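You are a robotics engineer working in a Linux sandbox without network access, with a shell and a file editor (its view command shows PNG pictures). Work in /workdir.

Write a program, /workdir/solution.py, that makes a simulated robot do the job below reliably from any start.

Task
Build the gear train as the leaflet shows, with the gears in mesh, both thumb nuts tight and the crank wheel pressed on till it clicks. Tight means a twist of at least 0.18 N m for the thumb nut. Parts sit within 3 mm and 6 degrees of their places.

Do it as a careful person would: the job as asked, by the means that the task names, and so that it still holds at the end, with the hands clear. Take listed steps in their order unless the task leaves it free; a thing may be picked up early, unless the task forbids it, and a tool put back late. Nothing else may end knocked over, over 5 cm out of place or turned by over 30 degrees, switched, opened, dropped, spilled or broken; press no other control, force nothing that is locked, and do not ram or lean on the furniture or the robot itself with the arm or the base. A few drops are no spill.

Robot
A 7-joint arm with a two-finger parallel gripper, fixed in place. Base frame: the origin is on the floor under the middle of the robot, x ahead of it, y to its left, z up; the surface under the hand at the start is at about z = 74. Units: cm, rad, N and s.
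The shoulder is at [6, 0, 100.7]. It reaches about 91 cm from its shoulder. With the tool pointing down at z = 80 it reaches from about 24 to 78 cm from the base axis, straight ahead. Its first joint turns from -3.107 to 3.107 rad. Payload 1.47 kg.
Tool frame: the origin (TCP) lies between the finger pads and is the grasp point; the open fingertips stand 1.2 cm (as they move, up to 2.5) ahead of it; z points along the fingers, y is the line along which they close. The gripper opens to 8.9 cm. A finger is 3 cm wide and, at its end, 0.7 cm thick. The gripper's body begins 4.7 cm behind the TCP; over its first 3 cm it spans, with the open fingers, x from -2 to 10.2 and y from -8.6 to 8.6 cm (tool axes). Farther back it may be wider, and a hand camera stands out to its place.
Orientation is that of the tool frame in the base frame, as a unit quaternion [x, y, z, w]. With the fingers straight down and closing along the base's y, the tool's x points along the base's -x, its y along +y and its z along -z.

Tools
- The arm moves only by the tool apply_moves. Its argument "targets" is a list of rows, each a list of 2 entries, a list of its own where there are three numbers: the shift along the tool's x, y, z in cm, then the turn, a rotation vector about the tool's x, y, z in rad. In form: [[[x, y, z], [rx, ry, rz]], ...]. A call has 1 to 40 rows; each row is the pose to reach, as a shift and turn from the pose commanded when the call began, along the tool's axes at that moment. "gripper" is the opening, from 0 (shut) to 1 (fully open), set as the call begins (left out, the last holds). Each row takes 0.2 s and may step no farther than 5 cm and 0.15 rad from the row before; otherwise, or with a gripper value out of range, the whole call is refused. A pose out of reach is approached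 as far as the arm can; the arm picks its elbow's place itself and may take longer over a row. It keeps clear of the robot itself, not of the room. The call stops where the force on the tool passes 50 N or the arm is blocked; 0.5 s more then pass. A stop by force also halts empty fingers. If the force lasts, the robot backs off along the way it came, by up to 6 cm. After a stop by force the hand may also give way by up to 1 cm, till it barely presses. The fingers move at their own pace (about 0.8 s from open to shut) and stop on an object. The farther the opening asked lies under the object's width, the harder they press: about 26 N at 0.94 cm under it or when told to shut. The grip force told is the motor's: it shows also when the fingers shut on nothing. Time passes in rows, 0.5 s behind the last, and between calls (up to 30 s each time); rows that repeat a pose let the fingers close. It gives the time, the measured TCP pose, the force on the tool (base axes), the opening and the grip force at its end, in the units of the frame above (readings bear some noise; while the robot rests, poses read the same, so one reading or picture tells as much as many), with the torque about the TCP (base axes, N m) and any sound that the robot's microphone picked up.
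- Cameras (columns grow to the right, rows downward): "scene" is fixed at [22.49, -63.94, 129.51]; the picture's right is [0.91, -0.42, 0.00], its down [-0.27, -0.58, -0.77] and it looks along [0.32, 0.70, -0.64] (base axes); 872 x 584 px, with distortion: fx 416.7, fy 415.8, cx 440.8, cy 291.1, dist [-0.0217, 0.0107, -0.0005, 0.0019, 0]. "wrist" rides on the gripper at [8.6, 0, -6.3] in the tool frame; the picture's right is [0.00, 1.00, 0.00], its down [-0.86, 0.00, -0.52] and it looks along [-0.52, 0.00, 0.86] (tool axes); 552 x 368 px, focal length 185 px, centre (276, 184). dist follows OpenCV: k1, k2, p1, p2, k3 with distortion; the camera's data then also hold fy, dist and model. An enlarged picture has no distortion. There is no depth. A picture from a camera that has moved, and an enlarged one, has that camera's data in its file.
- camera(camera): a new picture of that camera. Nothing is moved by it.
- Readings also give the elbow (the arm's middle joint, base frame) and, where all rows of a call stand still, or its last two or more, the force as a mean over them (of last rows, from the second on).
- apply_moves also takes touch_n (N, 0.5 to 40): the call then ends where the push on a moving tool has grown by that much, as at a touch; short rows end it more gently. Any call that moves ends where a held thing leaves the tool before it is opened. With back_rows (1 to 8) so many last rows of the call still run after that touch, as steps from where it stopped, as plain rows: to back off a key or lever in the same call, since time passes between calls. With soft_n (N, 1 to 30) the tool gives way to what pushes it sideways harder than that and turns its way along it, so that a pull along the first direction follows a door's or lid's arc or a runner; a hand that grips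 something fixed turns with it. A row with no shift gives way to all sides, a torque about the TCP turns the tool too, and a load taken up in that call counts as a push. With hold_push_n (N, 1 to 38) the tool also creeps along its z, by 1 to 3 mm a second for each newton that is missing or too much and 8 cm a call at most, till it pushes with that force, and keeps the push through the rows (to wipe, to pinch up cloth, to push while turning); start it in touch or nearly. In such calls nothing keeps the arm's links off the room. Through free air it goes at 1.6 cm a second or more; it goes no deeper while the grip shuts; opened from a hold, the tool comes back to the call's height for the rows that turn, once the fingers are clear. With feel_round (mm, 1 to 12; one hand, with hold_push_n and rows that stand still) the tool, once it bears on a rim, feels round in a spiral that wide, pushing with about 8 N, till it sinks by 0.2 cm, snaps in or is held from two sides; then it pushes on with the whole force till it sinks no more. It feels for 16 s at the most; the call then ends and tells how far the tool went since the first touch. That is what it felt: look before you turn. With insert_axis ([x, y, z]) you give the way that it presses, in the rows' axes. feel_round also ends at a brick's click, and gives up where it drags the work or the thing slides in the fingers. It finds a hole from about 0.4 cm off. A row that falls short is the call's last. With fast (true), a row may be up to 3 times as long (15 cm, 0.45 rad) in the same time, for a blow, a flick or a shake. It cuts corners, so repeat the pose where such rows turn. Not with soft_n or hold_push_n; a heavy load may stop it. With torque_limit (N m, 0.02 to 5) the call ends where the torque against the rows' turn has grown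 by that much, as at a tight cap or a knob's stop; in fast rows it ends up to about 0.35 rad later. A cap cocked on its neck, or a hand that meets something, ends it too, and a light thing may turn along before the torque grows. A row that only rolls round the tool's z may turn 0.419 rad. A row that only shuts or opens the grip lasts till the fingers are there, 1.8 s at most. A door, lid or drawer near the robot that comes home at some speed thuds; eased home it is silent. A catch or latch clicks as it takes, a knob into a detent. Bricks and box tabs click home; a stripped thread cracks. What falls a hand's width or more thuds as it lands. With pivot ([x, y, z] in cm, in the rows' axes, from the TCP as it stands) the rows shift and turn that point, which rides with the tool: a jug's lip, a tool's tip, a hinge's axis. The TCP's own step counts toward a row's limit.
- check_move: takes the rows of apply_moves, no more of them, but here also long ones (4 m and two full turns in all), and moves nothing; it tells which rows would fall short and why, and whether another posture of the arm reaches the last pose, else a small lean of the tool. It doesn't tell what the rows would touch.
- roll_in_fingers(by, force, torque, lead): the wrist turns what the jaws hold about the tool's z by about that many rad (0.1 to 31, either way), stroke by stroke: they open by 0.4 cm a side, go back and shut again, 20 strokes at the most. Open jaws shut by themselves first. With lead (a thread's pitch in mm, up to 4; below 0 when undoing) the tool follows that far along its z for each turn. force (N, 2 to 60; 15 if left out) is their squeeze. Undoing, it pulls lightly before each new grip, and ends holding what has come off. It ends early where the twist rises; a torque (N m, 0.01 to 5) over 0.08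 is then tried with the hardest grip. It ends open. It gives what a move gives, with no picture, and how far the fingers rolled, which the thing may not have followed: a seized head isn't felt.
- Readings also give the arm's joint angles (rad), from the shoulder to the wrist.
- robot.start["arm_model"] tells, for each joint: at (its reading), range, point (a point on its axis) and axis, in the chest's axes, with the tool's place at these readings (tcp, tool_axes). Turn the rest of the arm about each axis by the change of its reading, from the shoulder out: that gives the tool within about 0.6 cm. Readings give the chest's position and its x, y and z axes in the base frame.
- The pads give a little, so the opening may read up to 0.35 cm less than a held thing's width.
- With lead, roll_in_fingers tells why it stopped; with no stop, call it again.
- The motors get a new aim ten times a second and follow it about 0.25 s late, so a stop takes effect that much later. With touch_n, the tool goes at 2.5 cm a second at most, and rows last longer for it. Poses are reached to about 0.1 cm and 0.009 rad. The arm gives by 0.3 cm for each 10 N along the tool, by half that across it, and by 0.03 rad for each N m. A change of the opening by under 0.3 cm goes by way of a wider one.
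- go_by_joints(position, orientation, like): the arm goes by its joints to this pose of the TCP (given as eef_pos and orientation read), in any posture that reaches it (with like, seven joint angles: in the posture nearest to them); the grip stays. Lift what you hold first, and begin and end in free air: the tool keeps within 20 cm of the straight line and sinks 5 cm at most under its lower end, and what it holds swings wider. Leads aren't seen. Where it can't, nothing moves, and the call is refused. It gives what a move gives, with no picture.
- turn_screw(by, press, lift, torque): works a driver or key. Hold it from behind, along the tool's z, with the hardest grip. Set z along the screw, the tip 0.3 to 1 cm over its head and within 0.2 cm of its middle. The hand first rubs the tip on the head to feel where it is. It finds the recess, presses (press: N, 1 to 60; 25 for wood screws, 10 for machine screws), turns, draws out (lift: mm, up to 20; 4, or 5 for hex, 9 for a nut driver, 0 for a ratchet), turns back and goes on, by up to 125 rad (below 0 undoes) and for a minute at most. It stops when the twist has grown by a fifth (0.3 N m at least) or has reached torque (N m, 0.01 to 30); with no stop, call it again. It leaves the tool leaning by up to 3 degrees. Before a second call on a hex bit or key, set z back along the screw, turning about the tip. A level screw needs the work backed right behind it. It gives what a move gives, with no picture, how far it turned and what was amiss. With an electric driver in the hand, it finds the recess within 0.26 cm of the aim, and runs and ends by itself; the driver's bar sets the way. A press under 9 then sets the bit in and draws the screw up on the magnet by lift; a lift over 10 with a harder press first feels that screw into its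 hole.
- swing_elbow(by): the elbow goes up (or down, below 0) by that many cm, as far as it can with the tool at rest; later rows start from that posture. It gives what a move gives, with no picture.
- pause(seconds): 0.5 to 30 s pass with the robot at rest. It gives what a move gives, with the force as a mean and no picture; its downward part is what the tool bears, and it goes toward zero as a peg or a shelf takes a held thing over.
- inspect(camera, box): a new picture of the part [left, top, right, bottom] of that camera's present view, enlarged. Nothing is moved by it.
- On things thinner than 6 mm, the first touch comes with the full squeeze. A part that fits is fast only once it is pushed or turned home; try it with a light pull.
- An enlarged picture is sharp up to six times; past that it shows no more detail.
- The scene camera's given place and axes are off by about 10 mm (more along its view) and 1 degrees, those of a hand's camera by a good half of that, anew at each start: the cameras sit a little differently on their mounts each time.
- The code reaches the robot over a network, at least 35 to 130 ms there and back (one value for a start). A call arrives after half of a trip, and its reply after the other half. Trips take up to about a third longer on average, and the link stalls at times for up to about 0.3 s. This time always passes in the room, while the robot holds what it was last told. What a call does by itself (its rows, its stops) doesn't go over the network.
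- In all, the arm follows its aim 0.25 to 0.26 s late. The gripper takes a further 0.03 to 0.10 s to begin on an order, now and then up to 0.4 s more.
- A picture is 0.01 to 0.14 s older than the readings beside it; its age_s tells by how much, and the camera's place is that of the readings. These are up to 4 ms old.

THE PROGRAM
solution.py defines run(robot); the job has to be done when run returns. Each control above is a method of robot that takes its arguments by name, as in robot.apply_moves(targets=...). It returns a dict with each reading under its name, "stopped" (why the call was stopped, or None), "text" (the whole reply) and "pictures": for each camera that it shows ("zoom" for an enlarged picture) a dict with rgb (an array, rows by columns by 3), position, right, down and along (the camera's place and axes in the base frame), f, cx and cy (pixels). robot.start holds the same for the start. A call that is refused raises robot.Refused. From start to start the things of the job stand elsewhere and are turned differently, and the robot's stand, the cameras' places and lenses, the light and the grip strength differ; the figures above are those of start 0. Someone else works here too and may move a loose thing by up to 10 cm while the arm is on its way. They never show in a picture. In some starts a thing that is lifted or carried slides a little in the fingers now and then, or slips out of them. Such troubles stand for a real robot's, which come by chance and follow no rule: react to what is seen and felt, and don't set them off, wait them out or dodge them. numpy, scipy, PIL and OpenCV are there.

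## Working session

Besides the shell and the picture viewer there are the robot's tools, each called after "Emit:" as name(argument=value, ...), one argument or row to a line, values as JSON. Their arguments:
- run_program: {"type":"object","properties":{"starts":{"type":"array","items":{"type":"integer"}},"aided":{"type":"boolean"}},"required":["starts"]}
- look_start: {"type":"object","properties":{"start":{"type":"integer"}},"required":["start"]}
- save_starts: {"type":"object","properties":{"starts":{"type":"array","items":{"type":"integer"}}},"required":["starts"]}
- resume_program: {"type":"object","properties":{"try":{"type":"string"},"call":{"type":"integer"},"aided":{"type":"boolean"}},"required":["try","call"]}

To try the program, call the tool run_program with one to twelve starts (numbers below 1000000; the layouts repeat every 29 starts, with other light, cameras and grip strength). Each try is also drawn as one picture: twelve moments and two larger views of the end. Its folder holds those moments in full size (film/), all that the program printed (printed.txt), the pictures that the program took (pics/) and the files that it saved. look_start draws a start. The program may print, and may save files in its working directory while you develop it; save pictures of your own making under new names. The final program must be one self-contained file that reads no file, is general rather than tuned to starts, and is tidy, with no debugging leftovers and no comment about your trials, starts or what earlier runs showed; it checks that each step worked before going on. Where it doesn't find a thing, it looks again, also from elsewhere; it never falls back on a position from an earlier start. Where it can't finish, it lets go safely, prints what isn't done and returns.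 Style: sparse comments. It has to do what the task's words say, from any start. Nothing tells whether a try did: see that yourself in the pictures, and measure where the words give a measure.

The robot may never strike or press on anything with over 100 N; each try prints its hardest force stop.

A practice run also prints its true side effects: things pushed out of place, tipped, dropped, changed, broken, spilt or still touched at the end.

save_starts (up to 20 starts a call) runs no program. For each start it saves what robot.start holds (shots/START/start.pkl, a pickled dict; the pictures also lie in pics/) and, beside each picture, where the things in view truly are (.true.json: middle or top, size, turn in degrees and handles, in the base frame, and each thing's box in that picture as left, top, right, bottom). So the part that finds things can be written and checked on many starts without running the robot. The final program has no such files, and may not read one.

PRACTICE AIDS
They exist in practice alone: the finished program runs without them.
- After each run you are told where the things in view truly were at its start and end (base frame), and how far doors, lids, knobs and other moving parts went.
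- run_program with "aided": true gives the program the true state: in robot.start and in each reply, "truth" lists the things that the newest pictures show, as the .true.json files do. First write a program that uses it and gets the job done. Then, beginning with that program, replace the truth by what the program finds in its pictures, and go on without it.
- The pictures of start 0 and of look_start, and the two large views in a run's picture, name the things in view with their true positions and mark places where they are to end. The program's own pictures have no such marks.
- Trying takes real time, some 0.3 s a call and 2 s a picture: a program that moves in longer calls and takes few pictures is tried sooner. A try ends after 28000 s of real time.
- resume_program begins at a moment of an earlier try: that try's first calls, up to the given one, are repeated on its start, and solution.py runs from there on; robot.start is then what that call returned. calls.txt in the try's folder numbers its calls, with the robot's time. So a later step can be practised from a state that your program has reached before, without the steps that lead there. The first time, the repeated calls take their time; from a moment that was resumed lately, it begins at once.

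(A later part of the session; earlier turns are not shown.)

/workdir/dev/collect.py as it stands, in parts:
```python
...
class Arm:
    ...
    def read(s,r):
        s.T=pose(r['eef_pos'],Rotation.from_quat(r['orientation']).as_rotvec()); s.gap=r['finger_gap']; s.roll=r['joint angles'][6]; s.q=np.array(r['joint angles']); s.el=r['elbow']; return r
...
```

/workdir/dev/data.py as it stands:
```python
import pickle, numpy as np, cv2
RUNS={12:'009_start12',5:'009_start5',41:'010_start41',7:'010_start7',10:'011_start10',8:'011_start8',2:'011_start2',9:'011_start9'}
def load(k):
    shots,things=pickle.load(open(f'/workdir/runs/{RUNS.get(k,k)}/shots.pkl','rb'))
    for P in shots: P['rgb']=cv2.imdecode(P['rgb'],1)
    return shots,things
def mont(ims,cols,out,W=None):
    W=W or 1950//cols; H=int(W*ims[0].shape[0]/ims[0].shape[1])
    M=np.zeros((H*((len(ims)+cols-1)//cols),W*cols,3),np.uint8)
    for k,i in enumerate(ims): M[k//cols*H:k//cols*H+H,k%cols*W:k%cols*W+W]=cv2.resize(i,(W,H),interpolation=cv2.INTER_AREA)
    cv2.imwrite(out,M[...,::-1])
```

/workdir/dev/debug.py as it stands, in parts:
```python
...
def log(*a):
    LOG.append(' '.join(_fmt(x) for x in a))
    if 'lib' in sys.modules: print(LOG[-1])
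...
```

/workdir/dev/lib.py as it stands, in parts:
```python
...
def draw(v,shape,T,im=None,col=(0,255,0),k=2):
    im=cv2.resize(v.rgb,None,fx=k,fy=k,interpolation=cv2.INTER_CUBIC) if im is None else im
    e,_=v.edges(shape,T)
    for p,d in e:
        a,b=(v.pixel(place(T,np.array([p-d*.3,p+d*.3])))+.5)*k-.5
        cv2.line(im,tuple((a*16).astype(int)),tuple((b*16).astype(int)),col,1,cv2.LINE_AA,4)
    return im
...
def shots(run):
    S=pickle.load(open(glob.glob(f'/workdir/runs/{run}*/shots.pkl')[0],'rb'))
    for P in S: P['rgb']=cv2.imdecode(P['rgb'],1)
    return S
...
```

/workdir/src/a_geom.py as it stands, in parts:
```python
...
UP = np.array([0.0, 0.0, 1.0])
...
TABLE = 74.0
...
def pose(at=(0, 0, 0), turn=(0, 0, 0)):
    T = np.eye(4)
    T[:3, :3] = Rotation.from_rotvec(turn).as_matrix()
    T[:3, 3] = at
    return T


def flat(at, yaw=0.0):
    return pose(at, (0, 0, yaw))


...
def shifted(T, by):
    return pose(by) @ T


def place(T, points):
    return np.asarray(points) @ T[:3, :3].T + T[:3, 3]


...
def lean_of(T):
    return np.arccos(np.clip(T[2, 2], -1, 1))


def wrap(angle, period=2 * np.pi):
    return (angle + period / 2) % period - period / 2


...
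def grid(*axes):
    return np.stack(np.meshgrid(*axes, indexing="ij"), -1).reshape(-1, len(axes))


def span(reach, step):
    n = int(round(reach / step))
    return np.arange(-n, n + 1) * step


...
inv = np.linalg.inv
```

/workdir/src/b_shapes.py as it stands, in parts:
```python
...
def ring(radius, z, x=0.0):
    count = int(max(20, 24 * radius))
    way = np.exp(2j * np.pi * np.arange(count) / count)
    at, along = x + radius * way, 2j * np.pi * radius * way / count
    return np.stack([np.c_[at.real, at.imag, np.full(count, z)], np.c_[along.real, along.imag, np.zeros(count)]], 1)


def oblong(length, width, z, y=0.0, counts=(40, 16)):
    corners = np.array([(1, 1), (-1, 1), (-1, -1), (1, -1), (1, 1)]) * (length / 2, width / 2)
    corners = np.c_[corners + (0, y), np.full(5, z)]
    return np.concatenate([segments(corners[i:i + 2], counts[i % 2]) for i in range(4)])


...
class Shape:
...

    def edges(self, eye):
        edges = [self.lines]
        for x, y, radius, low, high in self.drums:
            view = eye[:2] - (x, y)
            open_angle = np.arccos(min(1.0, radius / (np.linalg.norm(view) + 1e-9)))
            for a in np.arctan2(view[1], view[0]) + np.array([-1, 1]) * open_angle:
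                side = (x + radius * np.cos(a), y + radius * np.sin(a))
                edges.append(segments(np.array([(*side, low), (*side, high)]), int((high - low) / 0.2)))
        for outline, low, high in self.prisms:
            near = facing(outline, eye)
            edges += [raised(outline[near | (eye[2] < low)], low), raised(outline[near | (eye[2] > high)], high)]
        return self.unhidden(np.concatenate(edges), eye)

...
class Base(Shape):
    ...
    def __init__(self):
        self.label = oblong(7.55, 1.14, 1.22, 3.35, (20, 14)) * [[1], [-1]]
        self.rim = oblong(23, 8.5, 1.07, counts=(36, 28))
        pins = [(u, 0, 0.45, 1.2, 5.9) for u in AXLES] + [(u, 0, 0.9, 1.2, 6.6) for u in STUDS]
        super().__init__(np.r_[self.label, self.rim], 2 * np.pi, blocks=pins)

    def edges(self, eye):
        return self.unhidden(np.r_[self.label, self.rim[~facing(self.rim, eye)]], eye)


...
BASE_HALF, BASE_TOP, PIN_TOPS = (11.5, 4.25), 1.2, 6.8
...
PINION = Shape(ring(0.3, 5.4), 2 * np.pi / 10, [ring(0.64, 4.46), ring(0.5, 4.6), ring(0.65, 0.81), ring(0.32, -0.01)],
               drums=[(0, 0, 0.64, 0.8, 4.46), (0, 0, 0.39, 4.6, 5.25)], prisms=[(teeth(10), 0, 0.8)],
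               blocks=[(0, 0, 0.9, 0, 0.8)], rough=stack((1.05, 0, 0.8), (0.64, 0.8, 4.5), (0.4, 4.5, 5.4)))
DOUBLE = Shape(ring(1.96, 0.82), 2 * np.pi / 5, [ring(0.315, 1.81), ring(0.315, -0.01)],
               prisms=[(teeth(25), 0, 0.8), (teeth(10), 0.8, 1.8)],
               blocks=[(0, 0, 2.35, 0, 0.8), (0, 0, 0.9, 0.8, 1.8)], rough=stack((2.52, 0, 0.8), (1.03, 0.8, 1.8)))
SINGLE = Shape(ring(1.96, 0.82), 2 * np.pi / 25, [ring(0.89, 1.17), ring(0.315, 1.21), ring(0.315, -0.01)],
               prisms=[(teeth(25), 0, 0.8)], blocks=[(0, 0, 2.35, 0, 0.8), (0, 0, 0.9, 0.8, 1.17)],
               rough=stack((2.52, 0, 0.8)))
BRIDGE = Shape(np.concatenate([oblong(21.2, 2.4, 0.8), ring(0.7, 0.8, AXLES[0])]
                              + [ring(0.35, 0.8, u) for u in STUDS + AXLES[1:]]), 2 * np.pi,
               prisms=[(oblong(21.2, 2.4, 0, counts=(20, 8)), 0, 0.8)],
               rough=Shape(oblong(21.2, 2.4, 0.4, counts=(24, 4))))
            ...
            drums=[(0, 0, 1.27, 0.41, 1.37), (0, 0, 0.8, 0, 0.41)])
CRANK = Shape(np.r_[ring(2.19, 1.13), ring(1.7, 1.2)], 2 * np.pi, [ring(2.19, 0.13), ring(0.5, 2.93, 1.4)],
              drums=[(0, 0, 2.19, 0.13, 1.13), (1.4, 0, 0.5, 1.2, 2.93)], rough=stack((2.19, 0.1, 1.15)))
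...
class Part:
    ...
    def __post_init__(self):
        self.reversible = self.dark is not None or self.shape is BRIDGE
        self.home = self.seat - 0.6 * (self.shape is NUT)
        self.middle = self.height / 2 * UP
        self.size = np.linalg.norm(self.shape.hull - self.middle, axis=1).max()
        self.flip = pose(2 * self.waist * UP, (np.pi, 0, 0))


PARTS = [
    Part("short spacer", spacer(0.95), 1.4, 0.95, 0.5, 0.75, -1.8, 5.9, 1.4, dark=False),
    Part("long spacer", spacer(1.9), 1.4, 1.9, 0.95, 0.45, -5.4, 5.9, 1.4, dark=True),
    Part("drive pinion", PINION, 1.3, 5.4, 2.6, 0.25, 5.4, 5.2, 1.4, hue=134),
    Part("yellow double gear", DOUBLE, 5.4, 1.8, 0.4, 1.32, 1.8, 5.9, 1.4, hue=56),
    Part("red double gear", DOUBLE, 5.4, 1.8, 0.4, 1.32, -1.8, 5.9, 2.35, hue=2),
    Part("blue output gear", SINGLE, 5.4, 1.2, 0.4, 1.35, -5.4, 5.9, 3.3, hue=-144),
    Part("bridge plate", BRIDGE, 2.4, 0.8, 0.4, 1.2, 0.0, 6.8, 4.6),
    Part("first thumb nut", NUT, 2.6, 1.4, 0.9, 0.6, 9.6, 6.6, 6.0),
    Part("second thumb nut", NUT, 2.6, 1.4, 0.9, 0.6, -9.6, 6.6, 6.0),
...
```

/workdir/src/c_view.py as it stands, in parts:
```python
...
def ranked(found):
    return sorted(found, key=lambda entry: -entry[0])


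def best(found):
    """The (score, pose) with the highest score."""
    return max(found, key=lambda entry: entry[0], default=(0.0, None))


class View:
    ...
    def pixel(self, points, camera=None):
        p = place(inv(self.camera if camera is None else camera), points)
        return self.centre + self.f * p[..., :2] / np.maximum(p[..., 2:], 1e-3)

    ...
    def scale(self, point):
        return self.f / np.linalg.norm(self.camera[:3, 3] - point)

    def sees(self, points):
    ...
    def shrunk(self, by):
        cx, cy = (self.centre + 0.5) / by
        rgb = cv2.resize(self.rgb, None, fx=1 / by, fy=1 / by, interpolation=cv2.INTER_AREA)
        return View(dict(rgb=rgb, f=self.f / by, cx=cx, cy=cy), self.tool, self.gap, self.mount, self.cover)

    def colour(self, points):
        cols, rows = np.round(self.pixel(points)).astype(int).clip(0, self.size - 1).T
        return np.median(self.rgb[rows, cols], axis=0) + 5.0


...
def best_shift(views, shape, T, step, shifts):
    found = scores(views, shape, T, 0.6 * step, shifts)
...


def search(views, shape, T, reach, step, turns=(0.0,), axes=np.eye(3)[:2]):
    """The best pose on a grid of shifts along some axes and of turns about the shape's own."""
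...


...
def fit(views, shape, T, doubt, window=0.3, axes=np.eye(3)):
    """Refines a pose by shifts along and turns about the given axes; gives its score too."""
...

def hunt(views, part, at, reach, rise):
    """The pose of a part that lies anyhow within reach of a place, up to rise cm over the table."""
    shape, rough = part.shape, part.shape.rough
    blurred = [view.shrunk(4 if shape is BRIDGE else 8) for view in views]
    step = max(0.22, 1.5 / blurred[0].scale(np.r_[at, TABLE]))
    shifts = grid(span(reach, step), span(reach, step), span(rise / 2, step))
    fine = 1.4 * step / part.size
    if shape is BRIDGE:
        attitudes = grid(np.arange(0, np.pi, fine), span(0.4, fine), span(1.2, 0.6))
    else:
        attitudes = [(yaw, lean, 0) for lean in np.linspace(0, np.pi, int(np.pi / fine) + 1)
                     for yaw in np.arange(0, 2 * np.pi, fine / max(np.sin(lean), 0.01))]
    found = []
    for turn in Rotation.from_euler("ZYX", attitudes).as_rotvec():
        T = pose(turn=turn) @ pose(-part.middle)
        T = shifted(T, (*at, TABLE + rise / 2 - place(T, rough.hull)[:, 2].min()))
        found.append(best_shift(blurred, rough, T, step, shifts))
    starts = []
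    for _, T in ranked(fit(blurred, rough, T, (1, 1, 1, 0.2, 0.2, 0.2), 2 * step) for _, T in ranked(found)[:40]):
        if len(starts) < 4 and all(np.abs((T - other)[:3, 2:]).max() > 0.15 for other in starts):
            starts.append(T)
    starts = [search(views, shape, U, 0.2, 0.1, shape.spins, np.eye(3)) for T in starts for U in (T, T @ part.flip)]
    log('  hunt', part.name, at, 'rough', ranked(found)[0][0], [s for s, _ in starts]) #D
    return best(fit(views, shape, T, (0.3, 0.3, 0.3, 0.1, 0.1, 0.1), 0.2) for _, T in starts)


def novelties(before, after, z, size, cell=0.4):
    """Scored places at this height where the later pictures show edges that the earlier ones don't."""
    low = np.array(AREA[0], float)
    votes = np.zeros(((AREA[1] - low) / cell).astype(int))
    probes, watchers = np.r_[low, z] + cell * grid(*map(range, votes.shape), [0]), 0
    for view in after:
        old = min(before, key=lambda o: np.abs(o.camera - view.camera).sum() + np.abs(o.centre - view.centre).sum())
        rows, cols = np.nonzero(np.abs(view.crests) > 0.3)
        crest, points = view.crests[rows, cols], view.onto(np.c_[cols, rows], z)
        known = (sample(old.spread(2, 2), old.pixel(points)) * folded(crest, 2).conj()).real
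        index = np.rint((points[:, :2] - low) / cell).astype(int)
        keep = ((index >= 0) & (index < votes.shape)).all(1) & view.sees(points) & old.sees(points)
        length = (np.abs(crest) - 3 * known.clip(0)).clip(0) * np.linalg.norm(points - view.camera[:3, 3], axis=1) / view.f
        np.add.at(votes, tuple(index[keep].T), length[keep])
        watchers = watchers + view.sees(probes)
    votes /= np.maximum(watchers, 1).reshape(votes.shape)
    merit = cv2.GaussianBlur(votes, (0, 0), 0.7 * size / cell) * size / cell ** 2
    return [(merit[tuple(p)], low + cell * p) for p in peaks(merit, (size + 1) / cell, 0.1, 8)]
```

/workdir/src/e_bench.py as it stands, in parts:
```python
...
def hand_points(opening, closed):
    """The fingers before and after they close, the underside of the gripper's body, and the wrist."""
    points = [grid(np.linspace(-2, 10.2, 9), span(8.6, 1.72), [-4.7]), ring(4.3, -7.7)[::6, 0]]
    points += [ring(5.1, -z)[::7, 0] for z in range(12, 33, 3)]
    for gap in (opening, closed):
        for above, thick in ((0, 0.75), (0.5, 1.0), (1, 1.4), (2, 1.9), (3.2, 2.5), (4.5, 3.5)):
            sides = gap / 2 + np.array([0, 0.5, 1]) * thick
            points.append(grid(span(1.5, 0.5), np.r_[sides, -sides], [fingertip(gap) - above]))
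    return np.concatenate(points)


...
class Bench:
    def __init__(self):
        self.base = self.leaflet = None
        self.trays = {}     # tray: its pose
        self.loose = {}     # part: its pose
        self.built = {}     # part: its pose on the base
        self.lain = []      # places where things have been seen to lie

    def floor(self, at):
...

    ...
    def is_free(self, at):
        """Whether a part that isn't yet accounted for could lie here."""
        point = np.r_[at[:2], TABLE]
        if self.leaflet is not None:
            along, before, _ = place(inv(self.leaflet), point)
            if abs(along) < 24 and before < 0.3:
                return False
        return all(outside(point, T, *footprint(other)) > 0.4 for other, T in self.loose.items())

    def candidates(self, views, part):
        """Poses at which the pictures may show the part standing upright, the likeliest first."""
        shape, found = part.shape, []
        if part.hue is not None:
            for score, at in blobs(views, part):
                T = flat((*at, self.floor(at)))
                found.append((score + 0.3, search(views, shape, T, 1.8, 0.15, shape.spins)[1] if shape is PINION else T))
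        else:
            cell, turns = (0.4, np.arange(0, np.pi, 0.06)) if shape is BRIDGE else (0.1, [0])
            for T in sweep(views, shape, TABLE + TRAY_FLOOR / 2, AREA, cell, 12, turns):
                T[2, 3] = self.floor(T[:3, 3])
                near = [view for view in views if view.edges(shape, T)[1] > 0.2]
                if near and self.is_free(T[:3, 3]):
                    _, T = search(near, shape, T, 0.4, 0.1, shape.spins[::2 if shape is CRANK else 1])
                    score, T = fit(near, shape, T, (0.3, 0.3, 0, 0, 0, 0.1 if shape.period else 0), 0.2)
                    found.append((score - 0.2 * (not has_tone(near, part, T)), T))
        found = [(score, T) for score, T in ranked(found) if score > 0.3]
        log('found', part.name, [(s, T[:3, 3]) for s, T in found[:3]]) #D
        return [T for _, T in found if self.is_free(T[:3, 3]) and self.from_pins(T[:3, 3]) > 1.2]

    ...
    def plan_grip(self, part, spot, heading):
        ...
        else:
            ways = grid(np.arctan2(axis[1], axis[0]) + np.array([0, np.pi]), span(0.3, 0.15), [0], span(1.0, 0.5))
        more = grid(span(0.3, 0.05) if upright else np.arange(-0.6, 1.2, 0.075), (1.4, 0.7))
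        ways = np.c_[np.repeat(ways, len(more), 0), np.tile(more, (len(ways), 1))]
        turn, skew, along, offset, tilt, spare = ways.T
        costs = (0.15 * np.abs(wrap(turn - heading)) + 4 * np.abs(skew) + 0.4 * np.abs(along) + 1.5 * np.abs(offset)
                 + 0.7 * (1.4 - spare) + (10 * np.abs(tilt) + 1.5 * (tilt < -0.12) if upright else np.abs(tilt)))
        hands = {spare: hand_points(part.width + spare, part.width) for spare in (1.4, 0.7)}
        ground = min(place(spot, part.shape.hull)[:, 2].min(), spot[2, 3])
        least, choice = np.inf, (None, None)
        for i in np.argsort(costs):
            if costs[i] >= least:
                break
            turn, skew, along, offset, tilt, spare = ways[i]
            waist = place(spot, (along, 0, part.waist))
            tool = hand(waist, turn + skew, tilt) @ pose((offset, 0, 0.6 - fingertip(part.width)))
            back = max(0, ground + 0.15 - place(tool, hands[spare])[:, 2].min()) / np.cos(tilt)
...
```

View /tmp/a.png

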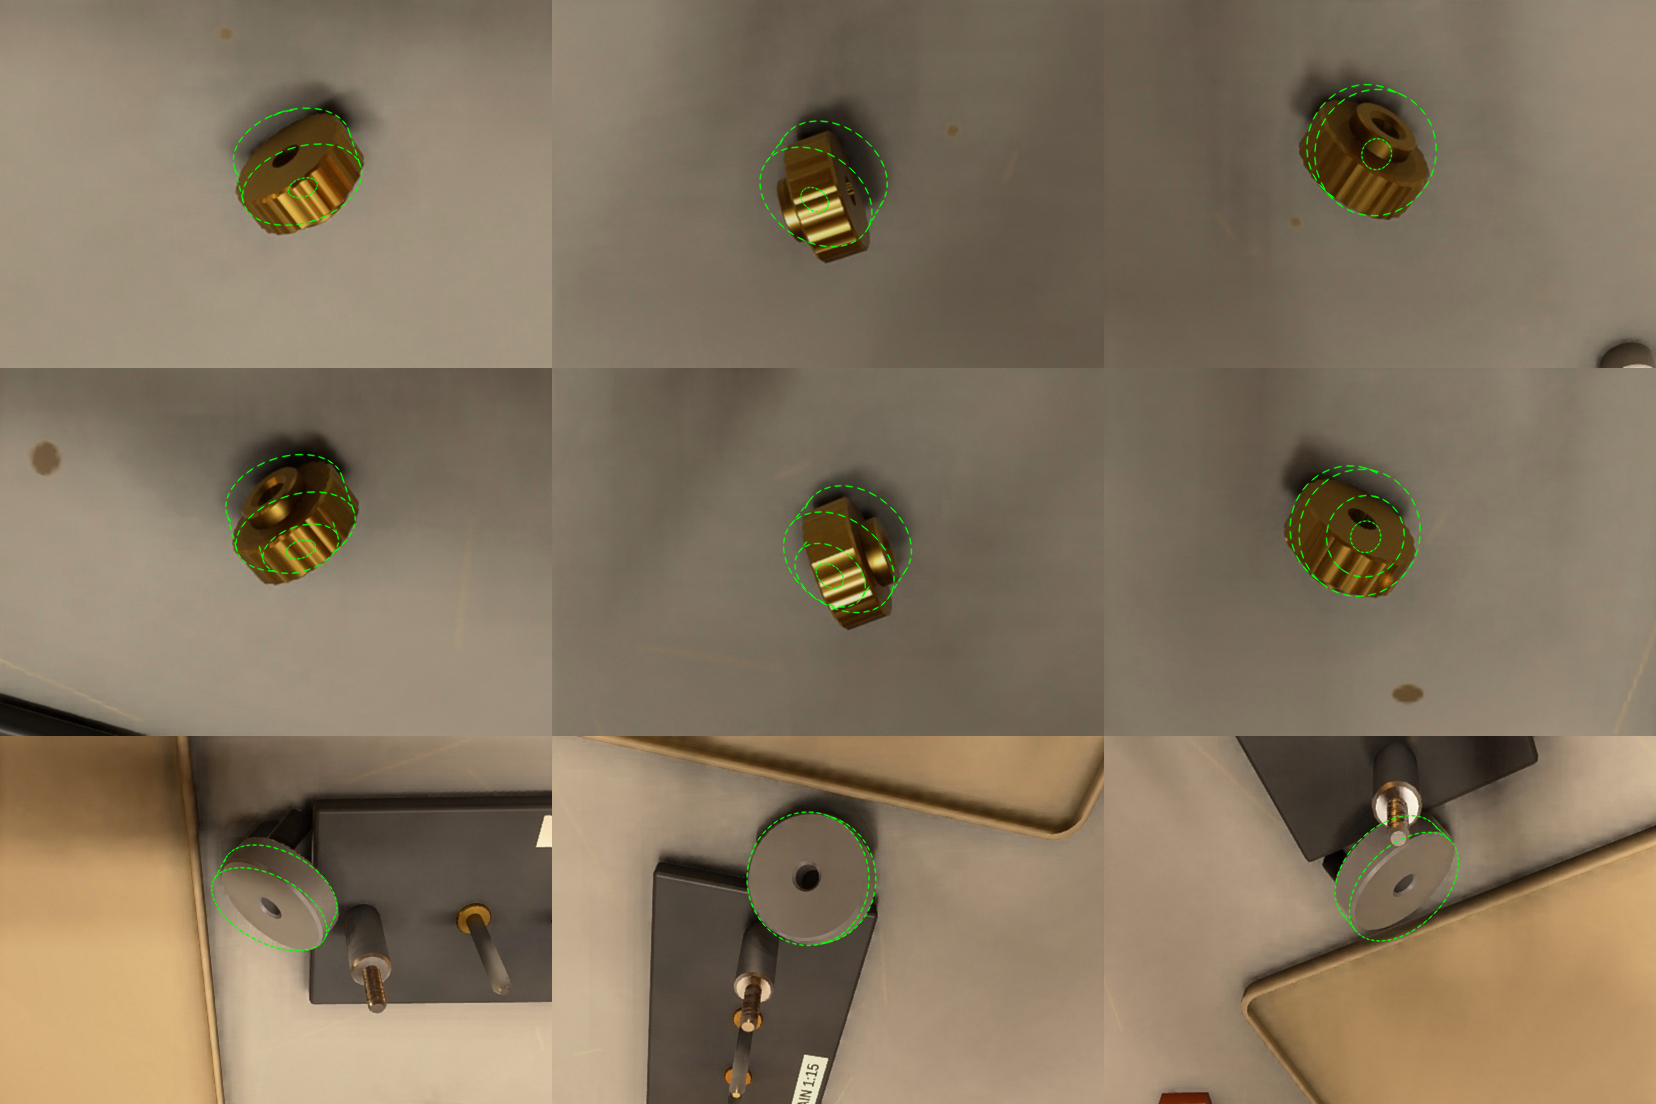

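```bash
cd /workdir; cp -r src /workdir/dev/src_017; python - <<'E'
import re
p='src/c_view.py'; s=open(p).read()
a=s.index('def hunt('); b=s.index('def novelties(')
s=s[:a]+'''def hunt(views, part, at, reach, rise, possible):
    """Scored poses of a part that lies anyhow within reach of a place, up to rise cm over the table."""
    shape, rough = part.shape, part.shape.rough
    blurred = [view.shrunk(4 if shape is BRIDGE else SHRINK) for view in views]
    step = max(0.22, 1.5 / blurred[0].scale(np.r_[at, TABLE]))
    shifts = grid(span(reach, step), span(reach, step), span(rise / 2, step))
    fine = min(1.4 * step / part.size, FINE)
    if shape is BRIDGE:
        attitudes = grid(np.arange(0, np.pi, fine), span(0.4, fine), span(1.2, 0.6))
    else:
        attitudes = [(yaw, lean, 0) for lean in np.linspace(0, np.pi, int(np.pi / fine) + 1)
                     for yaw in np.arange(0, 2 * np.pi, fine / max(np.sin(lean), 0.01))]
    found = []
    for turn in Rotation.from_euler("ZYX", attitudes).as_rotvec():
        T = pose(turn=turn) @ pose(-part.middle)
        T = shifted(T, (*at, TABLE + rise / 2 - place(T, rough.hull)[:, 2].min()))
        found.append(best_shift(blurred, rough, T, step, shifts))
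    sharper = [view.shrunk(MID) for view in views]
    found = [fit(blurred, rough, T, (1, 1, 1, 0.2, 0.2, 0.2), 2 * step) for _, T in ranked(found)[:NFIT]]
    found = [fit(sharper, rough, T, (1, 1, 1, 0.3, 0.3, 0.3), step) for _, T in found if possible(T)]
    starts = []
    for _, T in ranked(found):
        if len(starts) < NSTART and all(np.abs((T - other)[:3, 2:]).max() > 0.15 for other in starts):
            starts.append(T)
    found = [search(views, shape, U, 0.2, 0.1, shape.spins, np.eye(3)) for T in starts for U in (T, T @ part.flip)]
    for window in (0.3, 0.15):
        found = [fit(views, shape, T, (0.5, 0.5, 0.5, 0.2, 0.2, 0.2), window) for _, T in found]
    return found


def stand(views, shape, T, reach):
    """The best pose of a shape that stands upright within reach of this pose, and at its height."""
    _, T = search(views, shape, T, reach, 0.2, np.arange(0, np.pi, 0.03) if shape is BRIDGE else shape.spins[::2])
    _, T = search(views, shape, T, 0.2, 0.1, shape.spins)
    return fit(views, shape, T, (0.3, 0.3, 0.1, 0, 0, 0.1 if shape.period else 0), 0.2)

SHRINK, FINE, MID, NFIT, NSTART = 8, 1.0, 4, 40, 4 #D

'''+s[b:]
open(p,'w').write(s)
p='src/b_shapes.py'; s=open(p).read()
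s=s.replace("[ring(2.19, 0.13), ring(0.5, 2.93, 1.4)],","\n              [ring(2.19, 0.13), ring(2.03, 0), ring(0.42, 0), ring(0.5, 2.93, 1.4)],").replace("2 * np.pi, \n","2 * np.pi,\n")
s=s.replace('6.8, 4.6),','6.8, 4.6, hue=30),').replace('6.6, 6.0),','6.6, 6.0, hue=48),')
s=s.replace('''        self.flip = pose(2 * self.waist * UP, (np.pi, 0, 0))
''','''        self.flip = pose(2 * self.waist * UP, (np.pi, 0, 0))
        self.body = (oblong(20, 1.6, self.waist) if self.shape is BRIDGE else ring(0.36 * self.width, self.waist))[:, 0]
''')
open(p,'w').write(s)
p='src/c_view.py'; s=open(p).read()
s=s.replace('''    def colour(self, points):
        cols, rows = np.round(self.pixel(points)).astype(int).clip(0, self.size - 1).T
        return np.median(self.rgb[rows, cols], axis=0) + 5.0
''','''    def colour(self, points):
        cols, rows = np.round(self.pixel(points)).astype(int).clip(0, self.size - 1).T
        return np.median(self.rgb[rows, cols], axis=0) + 5.0
''')
open(p,'w').write(s)
p='src/e_bench.py'; s=open(p).read()
s=s.replace('''    def candidates(self, views, part):''','''    def has_colour(self, views, part, T):
        """Whether the pictures show the part's colour at this pose."""
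        body = place(T, part.body)
        tones = [view.colour(body[seen]) for view in views for seen in [view.sees(body)] if seen.mean() > 0.3]
        if not tones:
            return False
        tone = np.median(np.log((np.array(tones) + 5) / self.white), axis=0)
        tint = tone @ np.exp(2j * np.pi * np.arange(3) / 3)
        if part.hue is not None:
            return abs(tint) > 0.3 and abs(wrap(np.angle(tint, deg=True) - part.hue, 360)) < 20 + 20 * (part.shape is PINION)
        return abs(tint) < 0.4 and part.dark in (None, tone.mean() < -0.7)

    def identify(self, views, part, at, rise):
        """How well close pictures show the part near this place, and its pose there."""
        def possible(T):
            return (place(T, part.shape.hull)[:, 2].min() > TABLE - 0.4 and self.is_free(place(T, part.middle))
                    and sum(view.edges(part.shape, T)[1] for view in views) > 0.9 and self.has_colour(views, part, T))

        reach = max(2.5, part.size / 2)
        floors = {self.floor(at + off) for off in grid(span(reach, reach), span(reach, reach))}
        if rise == PIN_TOPS:
            floors |= {TABLE + part.home, TABLE + part.seat}
        standing = [stand(views, part.shape, flat((*at, z)), reach) for z in floors]
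        found = [(score + 0.06, T) for score, T in standing] + hunt(views, part, at, reach, rise, possible)
        return best((score, T) for score, T in found if possible(T))

    def candidates(self, views, part):''')
s=s.replace("if part.hue is not None:\n            for score","if shape in (PINION, DOUBLE, SINGLE):\n            for score")
s=s.replace('''        point = np.r_[at[:2], TABLE]
        if self.leaflet''','''        point = np.r_[at[:2], TABLE]
        if abs(place(inv(self.base), point)[0]) > 53:
            return False
        if self.leaflet''')
s=s.replace("self.base = self.leaflet = None","self.base = self.leaflet = self.white = None")
s=s.replace("ring(4.3, -7.7)[::6, 0]","ring(5.4, -7.7)[::6, 0]")
open(p,'w').write(s)
E
cat > dev/y4.py <<'E'
from lib import *
import lib
D=pickle.load(open('exam.pkl','rb'))
byname={p.name:p for p in PARTS}
for a in sys.argv[2:]:
    k,v=a.split('='); setattr(lib,k,eval(v))
seen=set()
for d in D:
    part=byname[d['name']]; T=d['pose']; tr=d['truth']
    key=(d['run'],d['name'],tuple(np.round(T[:2,3]/3)),round(d['score']*5))
    if key in seen: continue
    seen.add(key)
    hard = d['score']<0.66 or (tr and abs(wrap(np.degrees(lean_of(T))-tr['tilt'],180 if part.reversible else 360))>2.5)
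    if sys.argv[1]=='hard' and not hard: continue
    if sys.argv[1] not in ('hard','all') and sys.argv[1] not in d['name']: continue
    V=[View(dict(P,rgb=cv2.imdecode(P['rgb'],1)),P['T'],P['gap'],P['mount'],P['cover']) for P in d['shots']]
    b=Bench(); b.base=d['base']; b.white=d['white']
    fl=b.floor
    if tr and abs(tr['foot_top_z'][0]-74.4)<.11: b.floor=lambda at:74.4
    t=time.time(); s,U=b.identify(V,part,np.array(d['at']),d['rise']); t=time.time()-t
    there='?' if tr is None else 'T' if np.abs(np.array(tr['centre'][:2])-d['at']).max()<max(2.5,part.size/2)+.3 else 'F'
    r='none' if U is None else f"t{np.degrees(lean_of(U)):3.0f}"+(f"/{tr['tilt']:3d} err {np.linalg.norm(place(U,part.middle)-tr['centre']):.1f}" if tr else '')
    print(d['name'][:12].ljust(12),d['run'][2:3]+d['run'][9:].ljust(3),str(d['i']).ljust(3),there,f"{d['score']:.2f}->{s:.2f}",r,f'{t:.0f}s',flush=True)
E
cd dev; time python y4.py hard | sort -s -k1,2
```

```text
Still running in the background as job /tmp/bash_jobs.1000/d6f2b6dbbd4d (pid 1803).
```

```bash
cat /tmp/bash_jobs.1000/d6f2b6dbbd4d/stdout /tmp/bash_jobs.1000/d6f2b6dbbd4d/stderr
```

```text
blue output  75   188 T 0.62->0.61 t 46/ 46 err 0.0 10s
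blue output  75   193 T 0.65->0.71 t  0/  0 err 0.1 10s
bridge plate 75   247 F 0.51->0.00 none 64s
bridge plate 75   269 F 0.57->0.00 none 76s
bridge plate 75   291 F 0.45->0.00 none 72s
bridge plate 75   335 F 0.46->0.00 none 67s
bridge plate 75   357 F 0.59->0.00 none 62s
bridge plate 714  189 T 0.73->0.78 t  0/180 err 0.1 87s
crank wheel  76   101 T 0.86->0.91 t  0/  0 err 0.0 21s
crank wheel  713  158 T 0.40->0.43 t 42/137 err 1.8 25s
crank wheel  713  161 F 0.23->0.25 t 82/137 err 4.0 22s
crank wheel  713  164 F 0.34->0.33 t 80/137 err 5.5 25s
crank wheel  713  167 F 0.27->0.00 none 6s
drive pinion 72   391 ? 0.57->0.56 t 98 17s
drive pinion 72   396 ? 0.63->0.69 t  0 12s
drive pinion 73   137 T 0.45->0.46 t 99/ 98 err 0.1 13s
drive pinion 73   209 T 0.26->0.43 t 99/ 98 err 0.1 12s
drive pinion 73   212 F 0.11->0.00 none 9s
drive pinion 73   215 F 0.11->0.00 none 10s
drive pinion 73   218 F 0.11->0.00 none 8s
drive pinion 73   259 T 0.64->0.70 t  0/  0 err 0.0 12s
drive pinion 76   172 F 0.32->0.59 t 98/ 98 err 0.0 13s
drive pinion 76   175 T 0.61->0.60 t 99/ 98 err 0.0 15s
drive pinion 77   81  T 0.46->0.48 t116/115 err 0.0 11s
drive pinion 77   86  T 0.54->0.69 t  0/  0 err 0.0 12s
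first thumb  72   176 ? 0.32->0.64 t 90 14s
first thumb  73   403 F 0.42->0.11 t 15/ 90 err 15.6 6s
first thumb  73   426 F 0.48->0.20 t 24/ 90 err 13.6 6s
first thumb  73   537 F 0.50->0.09 t 14/ 90 err 12.0 6s
first thumb  76   213 T 0.66->0.68 t 89/ 90 err 0.1 10s
first thumb  77   358 F 0.55->0.04 t134/  0 err 14.9 7s
first thumb  714  302 F 0.50->0.10 t 54/  0 err 14.9 6s
first thumb  714  324 F 0.63->0.00 none 5s
first thumb  714  415 F 0.43->0.25 t 62/  0 err 8.7 6s
red double g 44   93  T 0.62->0.61 t 19/ 19 err 0.1 23s
red double g 72   143 ? 0.64->0.69 t  0 19s
red double g 73   294 F 0.41->0.00 none 7s
red double g 73   315 T 0.58->0.63 t  0/  0 err 0.1 15s
red double g 77   144 T 0.64->0.61 t 17/ 17 err 0.1 20s
second thumb 72   235 ? 0.32->0.67 t 89 11s
second thumb 72   256 ? 0.65->0.64 t 88 12s
short spacer 70   46  T 0.36->0.79 t  0/  0 err 0.1 10s
short spacer 70   79  T 0.39->0.84 t  0/  0 err 0.1 11s
short spacer 72   46  T 0.79->0.94 t  0/180 err 0.1 10s
short spacer 713  230 T 0.79->0.95 t  0/180 err 0.1 6s
short spacer 713  235 T 0.80->0.93 t  0/180 err 0.1 6s
yellow doubl 72   289 ? 0.52->0.50 t 90 18s
yellow doubl 75   120 T 0.61->0.60 t  4/  3 err 0.1 17s

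real	15m50.711s
user	19m14.602s
sys	0m31.079s
```

```bash
cd /workdir/dev; cat > y5.py <<'E'
from lib import *
D=pickle.load(open('exam.pkl','rb'))
d=[d for d in D if d['run']=='017_start13' and d['i']==158][0]; part=PARTS[-1]
V=[View(dict(P,rgb=cv2.imdecode(P['rgb'],1)),P['T'],P['gap'],P['mount'],P['cover']) for P in d['shots']]
F=ranked(hunt(V,part,np.array(d['at']),2.5,d['rise'],lambda T:True))
print(d['truth'],d['at'],d['rise'])
for s,T in F: print(f'{s:.2f}',np.degrees(lean_of(T)).round(),place(T,part.middle),place(T,CRANK.hull)[:,2].min())
ims=[]
for s,T in [F[0]]+[f for f in F if lean_of(f[1])>2][:1]:
    ims+=[draw(v,CRANK,T,k=2)[100:600,200:950] for v in V]
mont(ims,3,'/tmp/a.png',620)
E
python y5.py
```

```text
{'name': 'crank wheel', 'centre': [56.3, -24.2, 75.2], 'size': [4.4, 4.4, 3.0], 'yaw': -156.0, 'tilt': 137, 'foot_top_z': [72.4, 78.1]} [ 56.  -24.8] 6.8
0.62 138.0 [ 56.27  -24.248  75.242] 72.9103756597675
0.62 138.0 [ 56.268 -24.252  75.246] 72.91663403901775
0.61 138.0 [ 56.278 -24.244  75.232] 72.89845147263804
0.54 139.0 [ 56.277 -24.268  75.256] 72.97925729491381
0.44 42.0 [ 56.915 -25.229  76.535] 74.05233477666339
0.43 42.0 [ 56.911 -25.23   76.539] 74.06404746652305
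0.36 39.0 [ 56.935 -25.232  76.7  ] 74.25813535691057
0.36 39.0 [ 56.941 -25.22   76.7  ] 74.26735048541441
```

View /tmp/a.png

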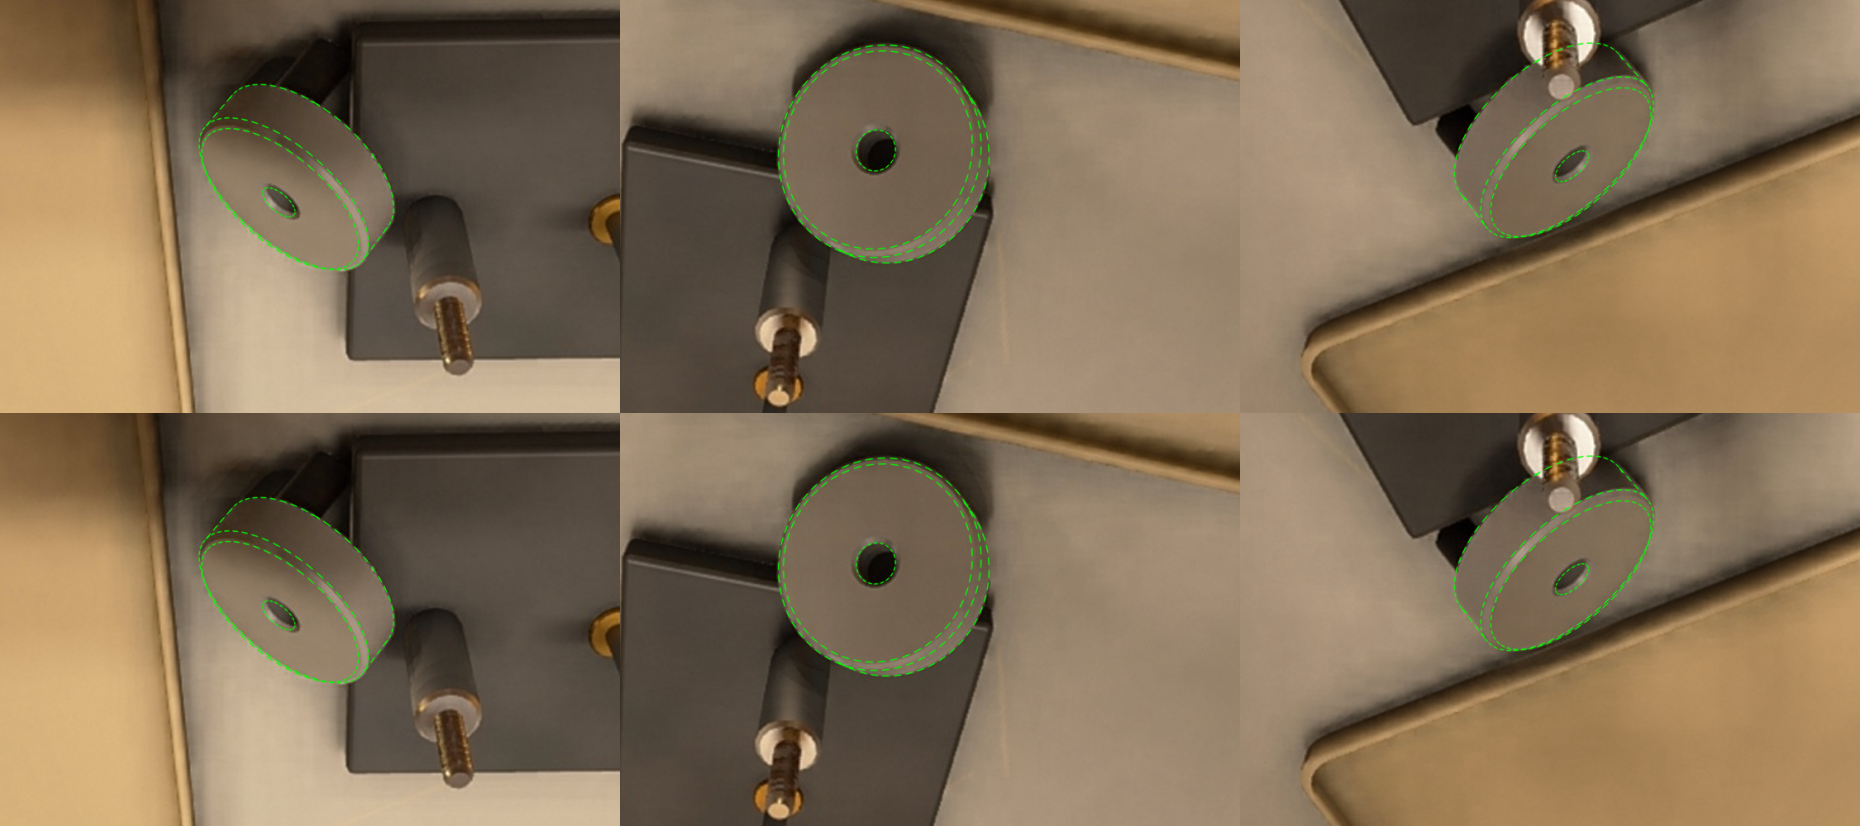

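```bash
cd /workdir; python - <<'E'
p='src/c_view.py'; s=open(p).read()
s=s.replace("SHRINK, FINE, MID, NFIT, NSTART = 8, 1.0, 4, 40, 4 #D\n\n","\n")
s=s.replace("else SHRINK)","else 8)").replace("min(1.4 * step / part.size, FINE)","1.4 * step / part.size").replace("shrunk(MID)","shrunk(4)").replace("[:NFIT]","[:40]").replace("< NSTART","< 4")
s=s.replace('''    found = [search(views, shape, U, 0.2, 0.1, shape.spins, np.eye(3)) for T in starts for U in (T, T @ part.flip)]
''','''    found = [search(views, shape, U, 0.2, 0.1, shape.free_spins(U), np.eye(3))
             for T in starts for U in (T, T @ part.flip)]
''')
open(p,'w').write(s)
p='src/b_shapes.py'; s=open(p).read()
s=s.replace('''    def edges(self, eye):
        edges = [self.lines]''','''    def bottom(self, T):
        return place(T, self.hull)[:, 2].min()

    def free_spins(self, T):
        """The turns about its own axis that keep it out of the table."""
        return [turn for turn in self.spins if self.bottom(T @ pose(turn=turn * UP)) > TABLE - 0.3] or self.spins

    def edges(self, eye):
        edges = [self.lines]''')
open(p,'w').write(s)
p='src/c_view.py'; s=open(p).read()
s=s.replace("TABLE + rise / 2 - place(T, rough.hull)[:, 2].min()","TABLE + rise / 2 - rough.bottom(T)")
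s=s.replace("if possible(T)]\n    starts","if possible(T, rough)]\n    starts")
open(p,'w').write(s)
p='src/e_bench.py'; s=open(p).read()
a=s.index("    def identify("); b=s.index("    def candidates(")
s=s[:a]+'''    def identify(self, views, part, at, rise):
        """How well close pictures show the part near this place, and its pose there."""
        def possible(T, shape=part.shape):
            return (shape.bottom(T) > TABLE - 0.4 and self.is_free(place(T, part.middle))
                    and sum(view.edges(shape, T)[1] for view in views) > 0.9 and self.has_colour(views, part, T))

        reach = max(2.5, part.size / 2)
        floors = {self.floor(at + off) for off in grid(span(reach, reach), span(reach, reach))}
        if rise == PIN_TOPS:
            floors |= {TABLE + part.home, TABLE + part.seat}
        standing = [stand(views, part.shape, flat((*at, z)), reach) for z in floors]
        found = [(score + 0.06, T) for score, T in standing if possible(T)]
        if best(found)[0] < 0.75:
            found += [(score, T) for score, T in hunt(views, part, at, reach, rise, possible) if possible(T)]
        return best(found)

'''+s[b:]
s=s.replace("ground = min(place(spot, part.shape.hull)[:, 2].min(), spot[2, 3])","ground = min(part.shape.bottom(spot), spot[2, 3])")
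open(p,'w').write(s)
E
cat dev/w1.py; cat > dev/y6.py <<'E'
from lib import *
for run in ['014_start1','014_start4']+['017_start%d'%k for k in (0,2,3,5,6,7,13,14)]:
    S=pickle.load(open(glob.glob(f'/workdir/runs/{run}/shots.pkl')[0],'rb'))
    cal=[P for P in S if P['tag']=='cal'][0]
    mount=[P for P in S if P['tag']=='loose'][0]['mount']
    V=[View(dict(P,rgb=cv2.imdecode(P['rgb'],1)),P['T'],P['gap'],mount) for P in S[:18]]
    white=np.median(np.concatenate([v.rgb[::8,::8].reshape(-1,3) for v in V]),0)+10
    out=[]
    for part in [PARTS[i] for i in (0,1,6,7,9)]:
        L=[P for P in S if P['tag']=='loose' and P['name']==part.name and P['score']>.5]
        if not L: continue
        T=L[0]['pose']; body=place(T,part.body)
        tones=[v.colour(body[s]) for v in V for s in [v.sees(body)] if s.mean()>.3]
        tone=np.log((np.array(tones)+5)/white); m=np.median(tone,0); tint=m@np.exp(2j*np.pi*np.arange(3)/3)
        out.append(f"{part.name[:5]} {np.angle(tint,deg=True):4.0f} {abs(tint):.2f} {m.mean():5.2f}"+(str(tone.mean(1).round(1)) if part.dark is not None else ''))
    print(run[4:],' | '.join(out))
E
cd dev; python y6.py; python y4.py crank
```

```text
from lib import *
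for k in map(int,sys.argv[1:]):
    S,_=load(k); sv=[v for v in mkviews(S) if v.tag=='survey']; t0=time.time(); base_candidates(sv); print('time',time.time()-t0)
    V,B,things=calibrated(k); sv=[v for v in V if v.tag=='survey']
    print('=====',k); t0=time.time()
    b=Bench(); b.base=B; b.find_furniture(sv); b.find_parts(sv,PARTS); print('time',time.time()-t0)
    for p in PARTS:
        if p not in b.loose: print('MISSING',p.name); continue
        T=b.loose[p]; t=min([t for t in things if t['name'] in p.name],key=lambda t:np.hypot(*(t['centre'][:2]-T[:2,3])))
        d=T[:3,3]-[*t['centre'][:2],t['foot_top_z'][0]]
        if abs(d).max()>.3: print('OFF',p.name,d)
        t0=time.time(); b.plan_grip(p,T,yaw_of(B)+np.pi*(p.along>0))
start1 short -149 0.08  0.50[-0.5  0.5  0.6] | long  -152 0.10 -0.88[-1.3 -0.5 -0.4 -1.2] | bridg   44 1.99 -0.61 | first   49 1.04 -0.12 | crank -141 0.14  0.13
start4 short  178 0.06 -0.07[-0.5  0.4] | long  -119 0.02 -1.09[-1.3 -0.1 -1.3 -0.9] | bridg   35 0.92 -0.28 | first  107 0.17  0.28 | crank -141 0.12  0.06
start0 short   50 0.04 -0.15[-0.1  0.6 -0.4]
start2 short  164 0.04 -0.18[-0.2 -0.1 -0.2] | long  -125 0.02 -1.25[-1.3 -0.9 -1.3] | first   47 1.03 -0.72
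start3 short -154 0.10  0.46[-0.3  0.5  0.5] | long   172 0.01 -1.29[-1.3 -1.3 -1.3] | bridg   42 1.74 -0.47 | first   63 0.60  0.23
start5 short -171 0.09 -0.08[-0.1 -0.1  0.1] | long    32 0.08 -1.29[-1.5 -1.1] | bridg   40 1.69 -0.55
start6 long  -155 0.02 -1.20[-1.3 -1.2 -1.2] | bridg   39 1.71 -0.47 | first   80 0.43  0.41 | crank   48 0.12  0.25
start7 short -155 0.11  0.50[ 0.6  0.5 -0.4] | long   -37 0.05 -1.03[-1.  -0.8 -1.2] | bridg   41 1.94 -0.60 | first   49 0.82 -0.06
start13 short -170 0.10 -0.18[-0.3  0.1 -0.2] | bridg   40 1.58 -0.42 | first -145 0.08  0.21 | crank -140 0.11  0.07
start14 short -145 0.07  0.23[0.2 0.6 0.2] | long  -137 0.06 -1.12[-1.1 -0.4 -1.2] | bridg   38 1.58 -0.49 | first   52 0.74  0.14
crank wheel  76   101 T 0.86->0.91 t  0/  0 err 0.0 2s
crank wheel  76   147 T 0.86->0.92 t  0/  0 err 0.0 2s
crank wheel  713  158 T 0.40->0.62 t138/137 err 0.1 25s
crank wheel  713  161 F 0.23->0.25 t 82/137 err 4.0 30s
crank wheel  713  164 F 0.34->0.33 t 80/137 err 5.5 26s
crank wheel  713  167 F 0.27->0.00 none 7s
```

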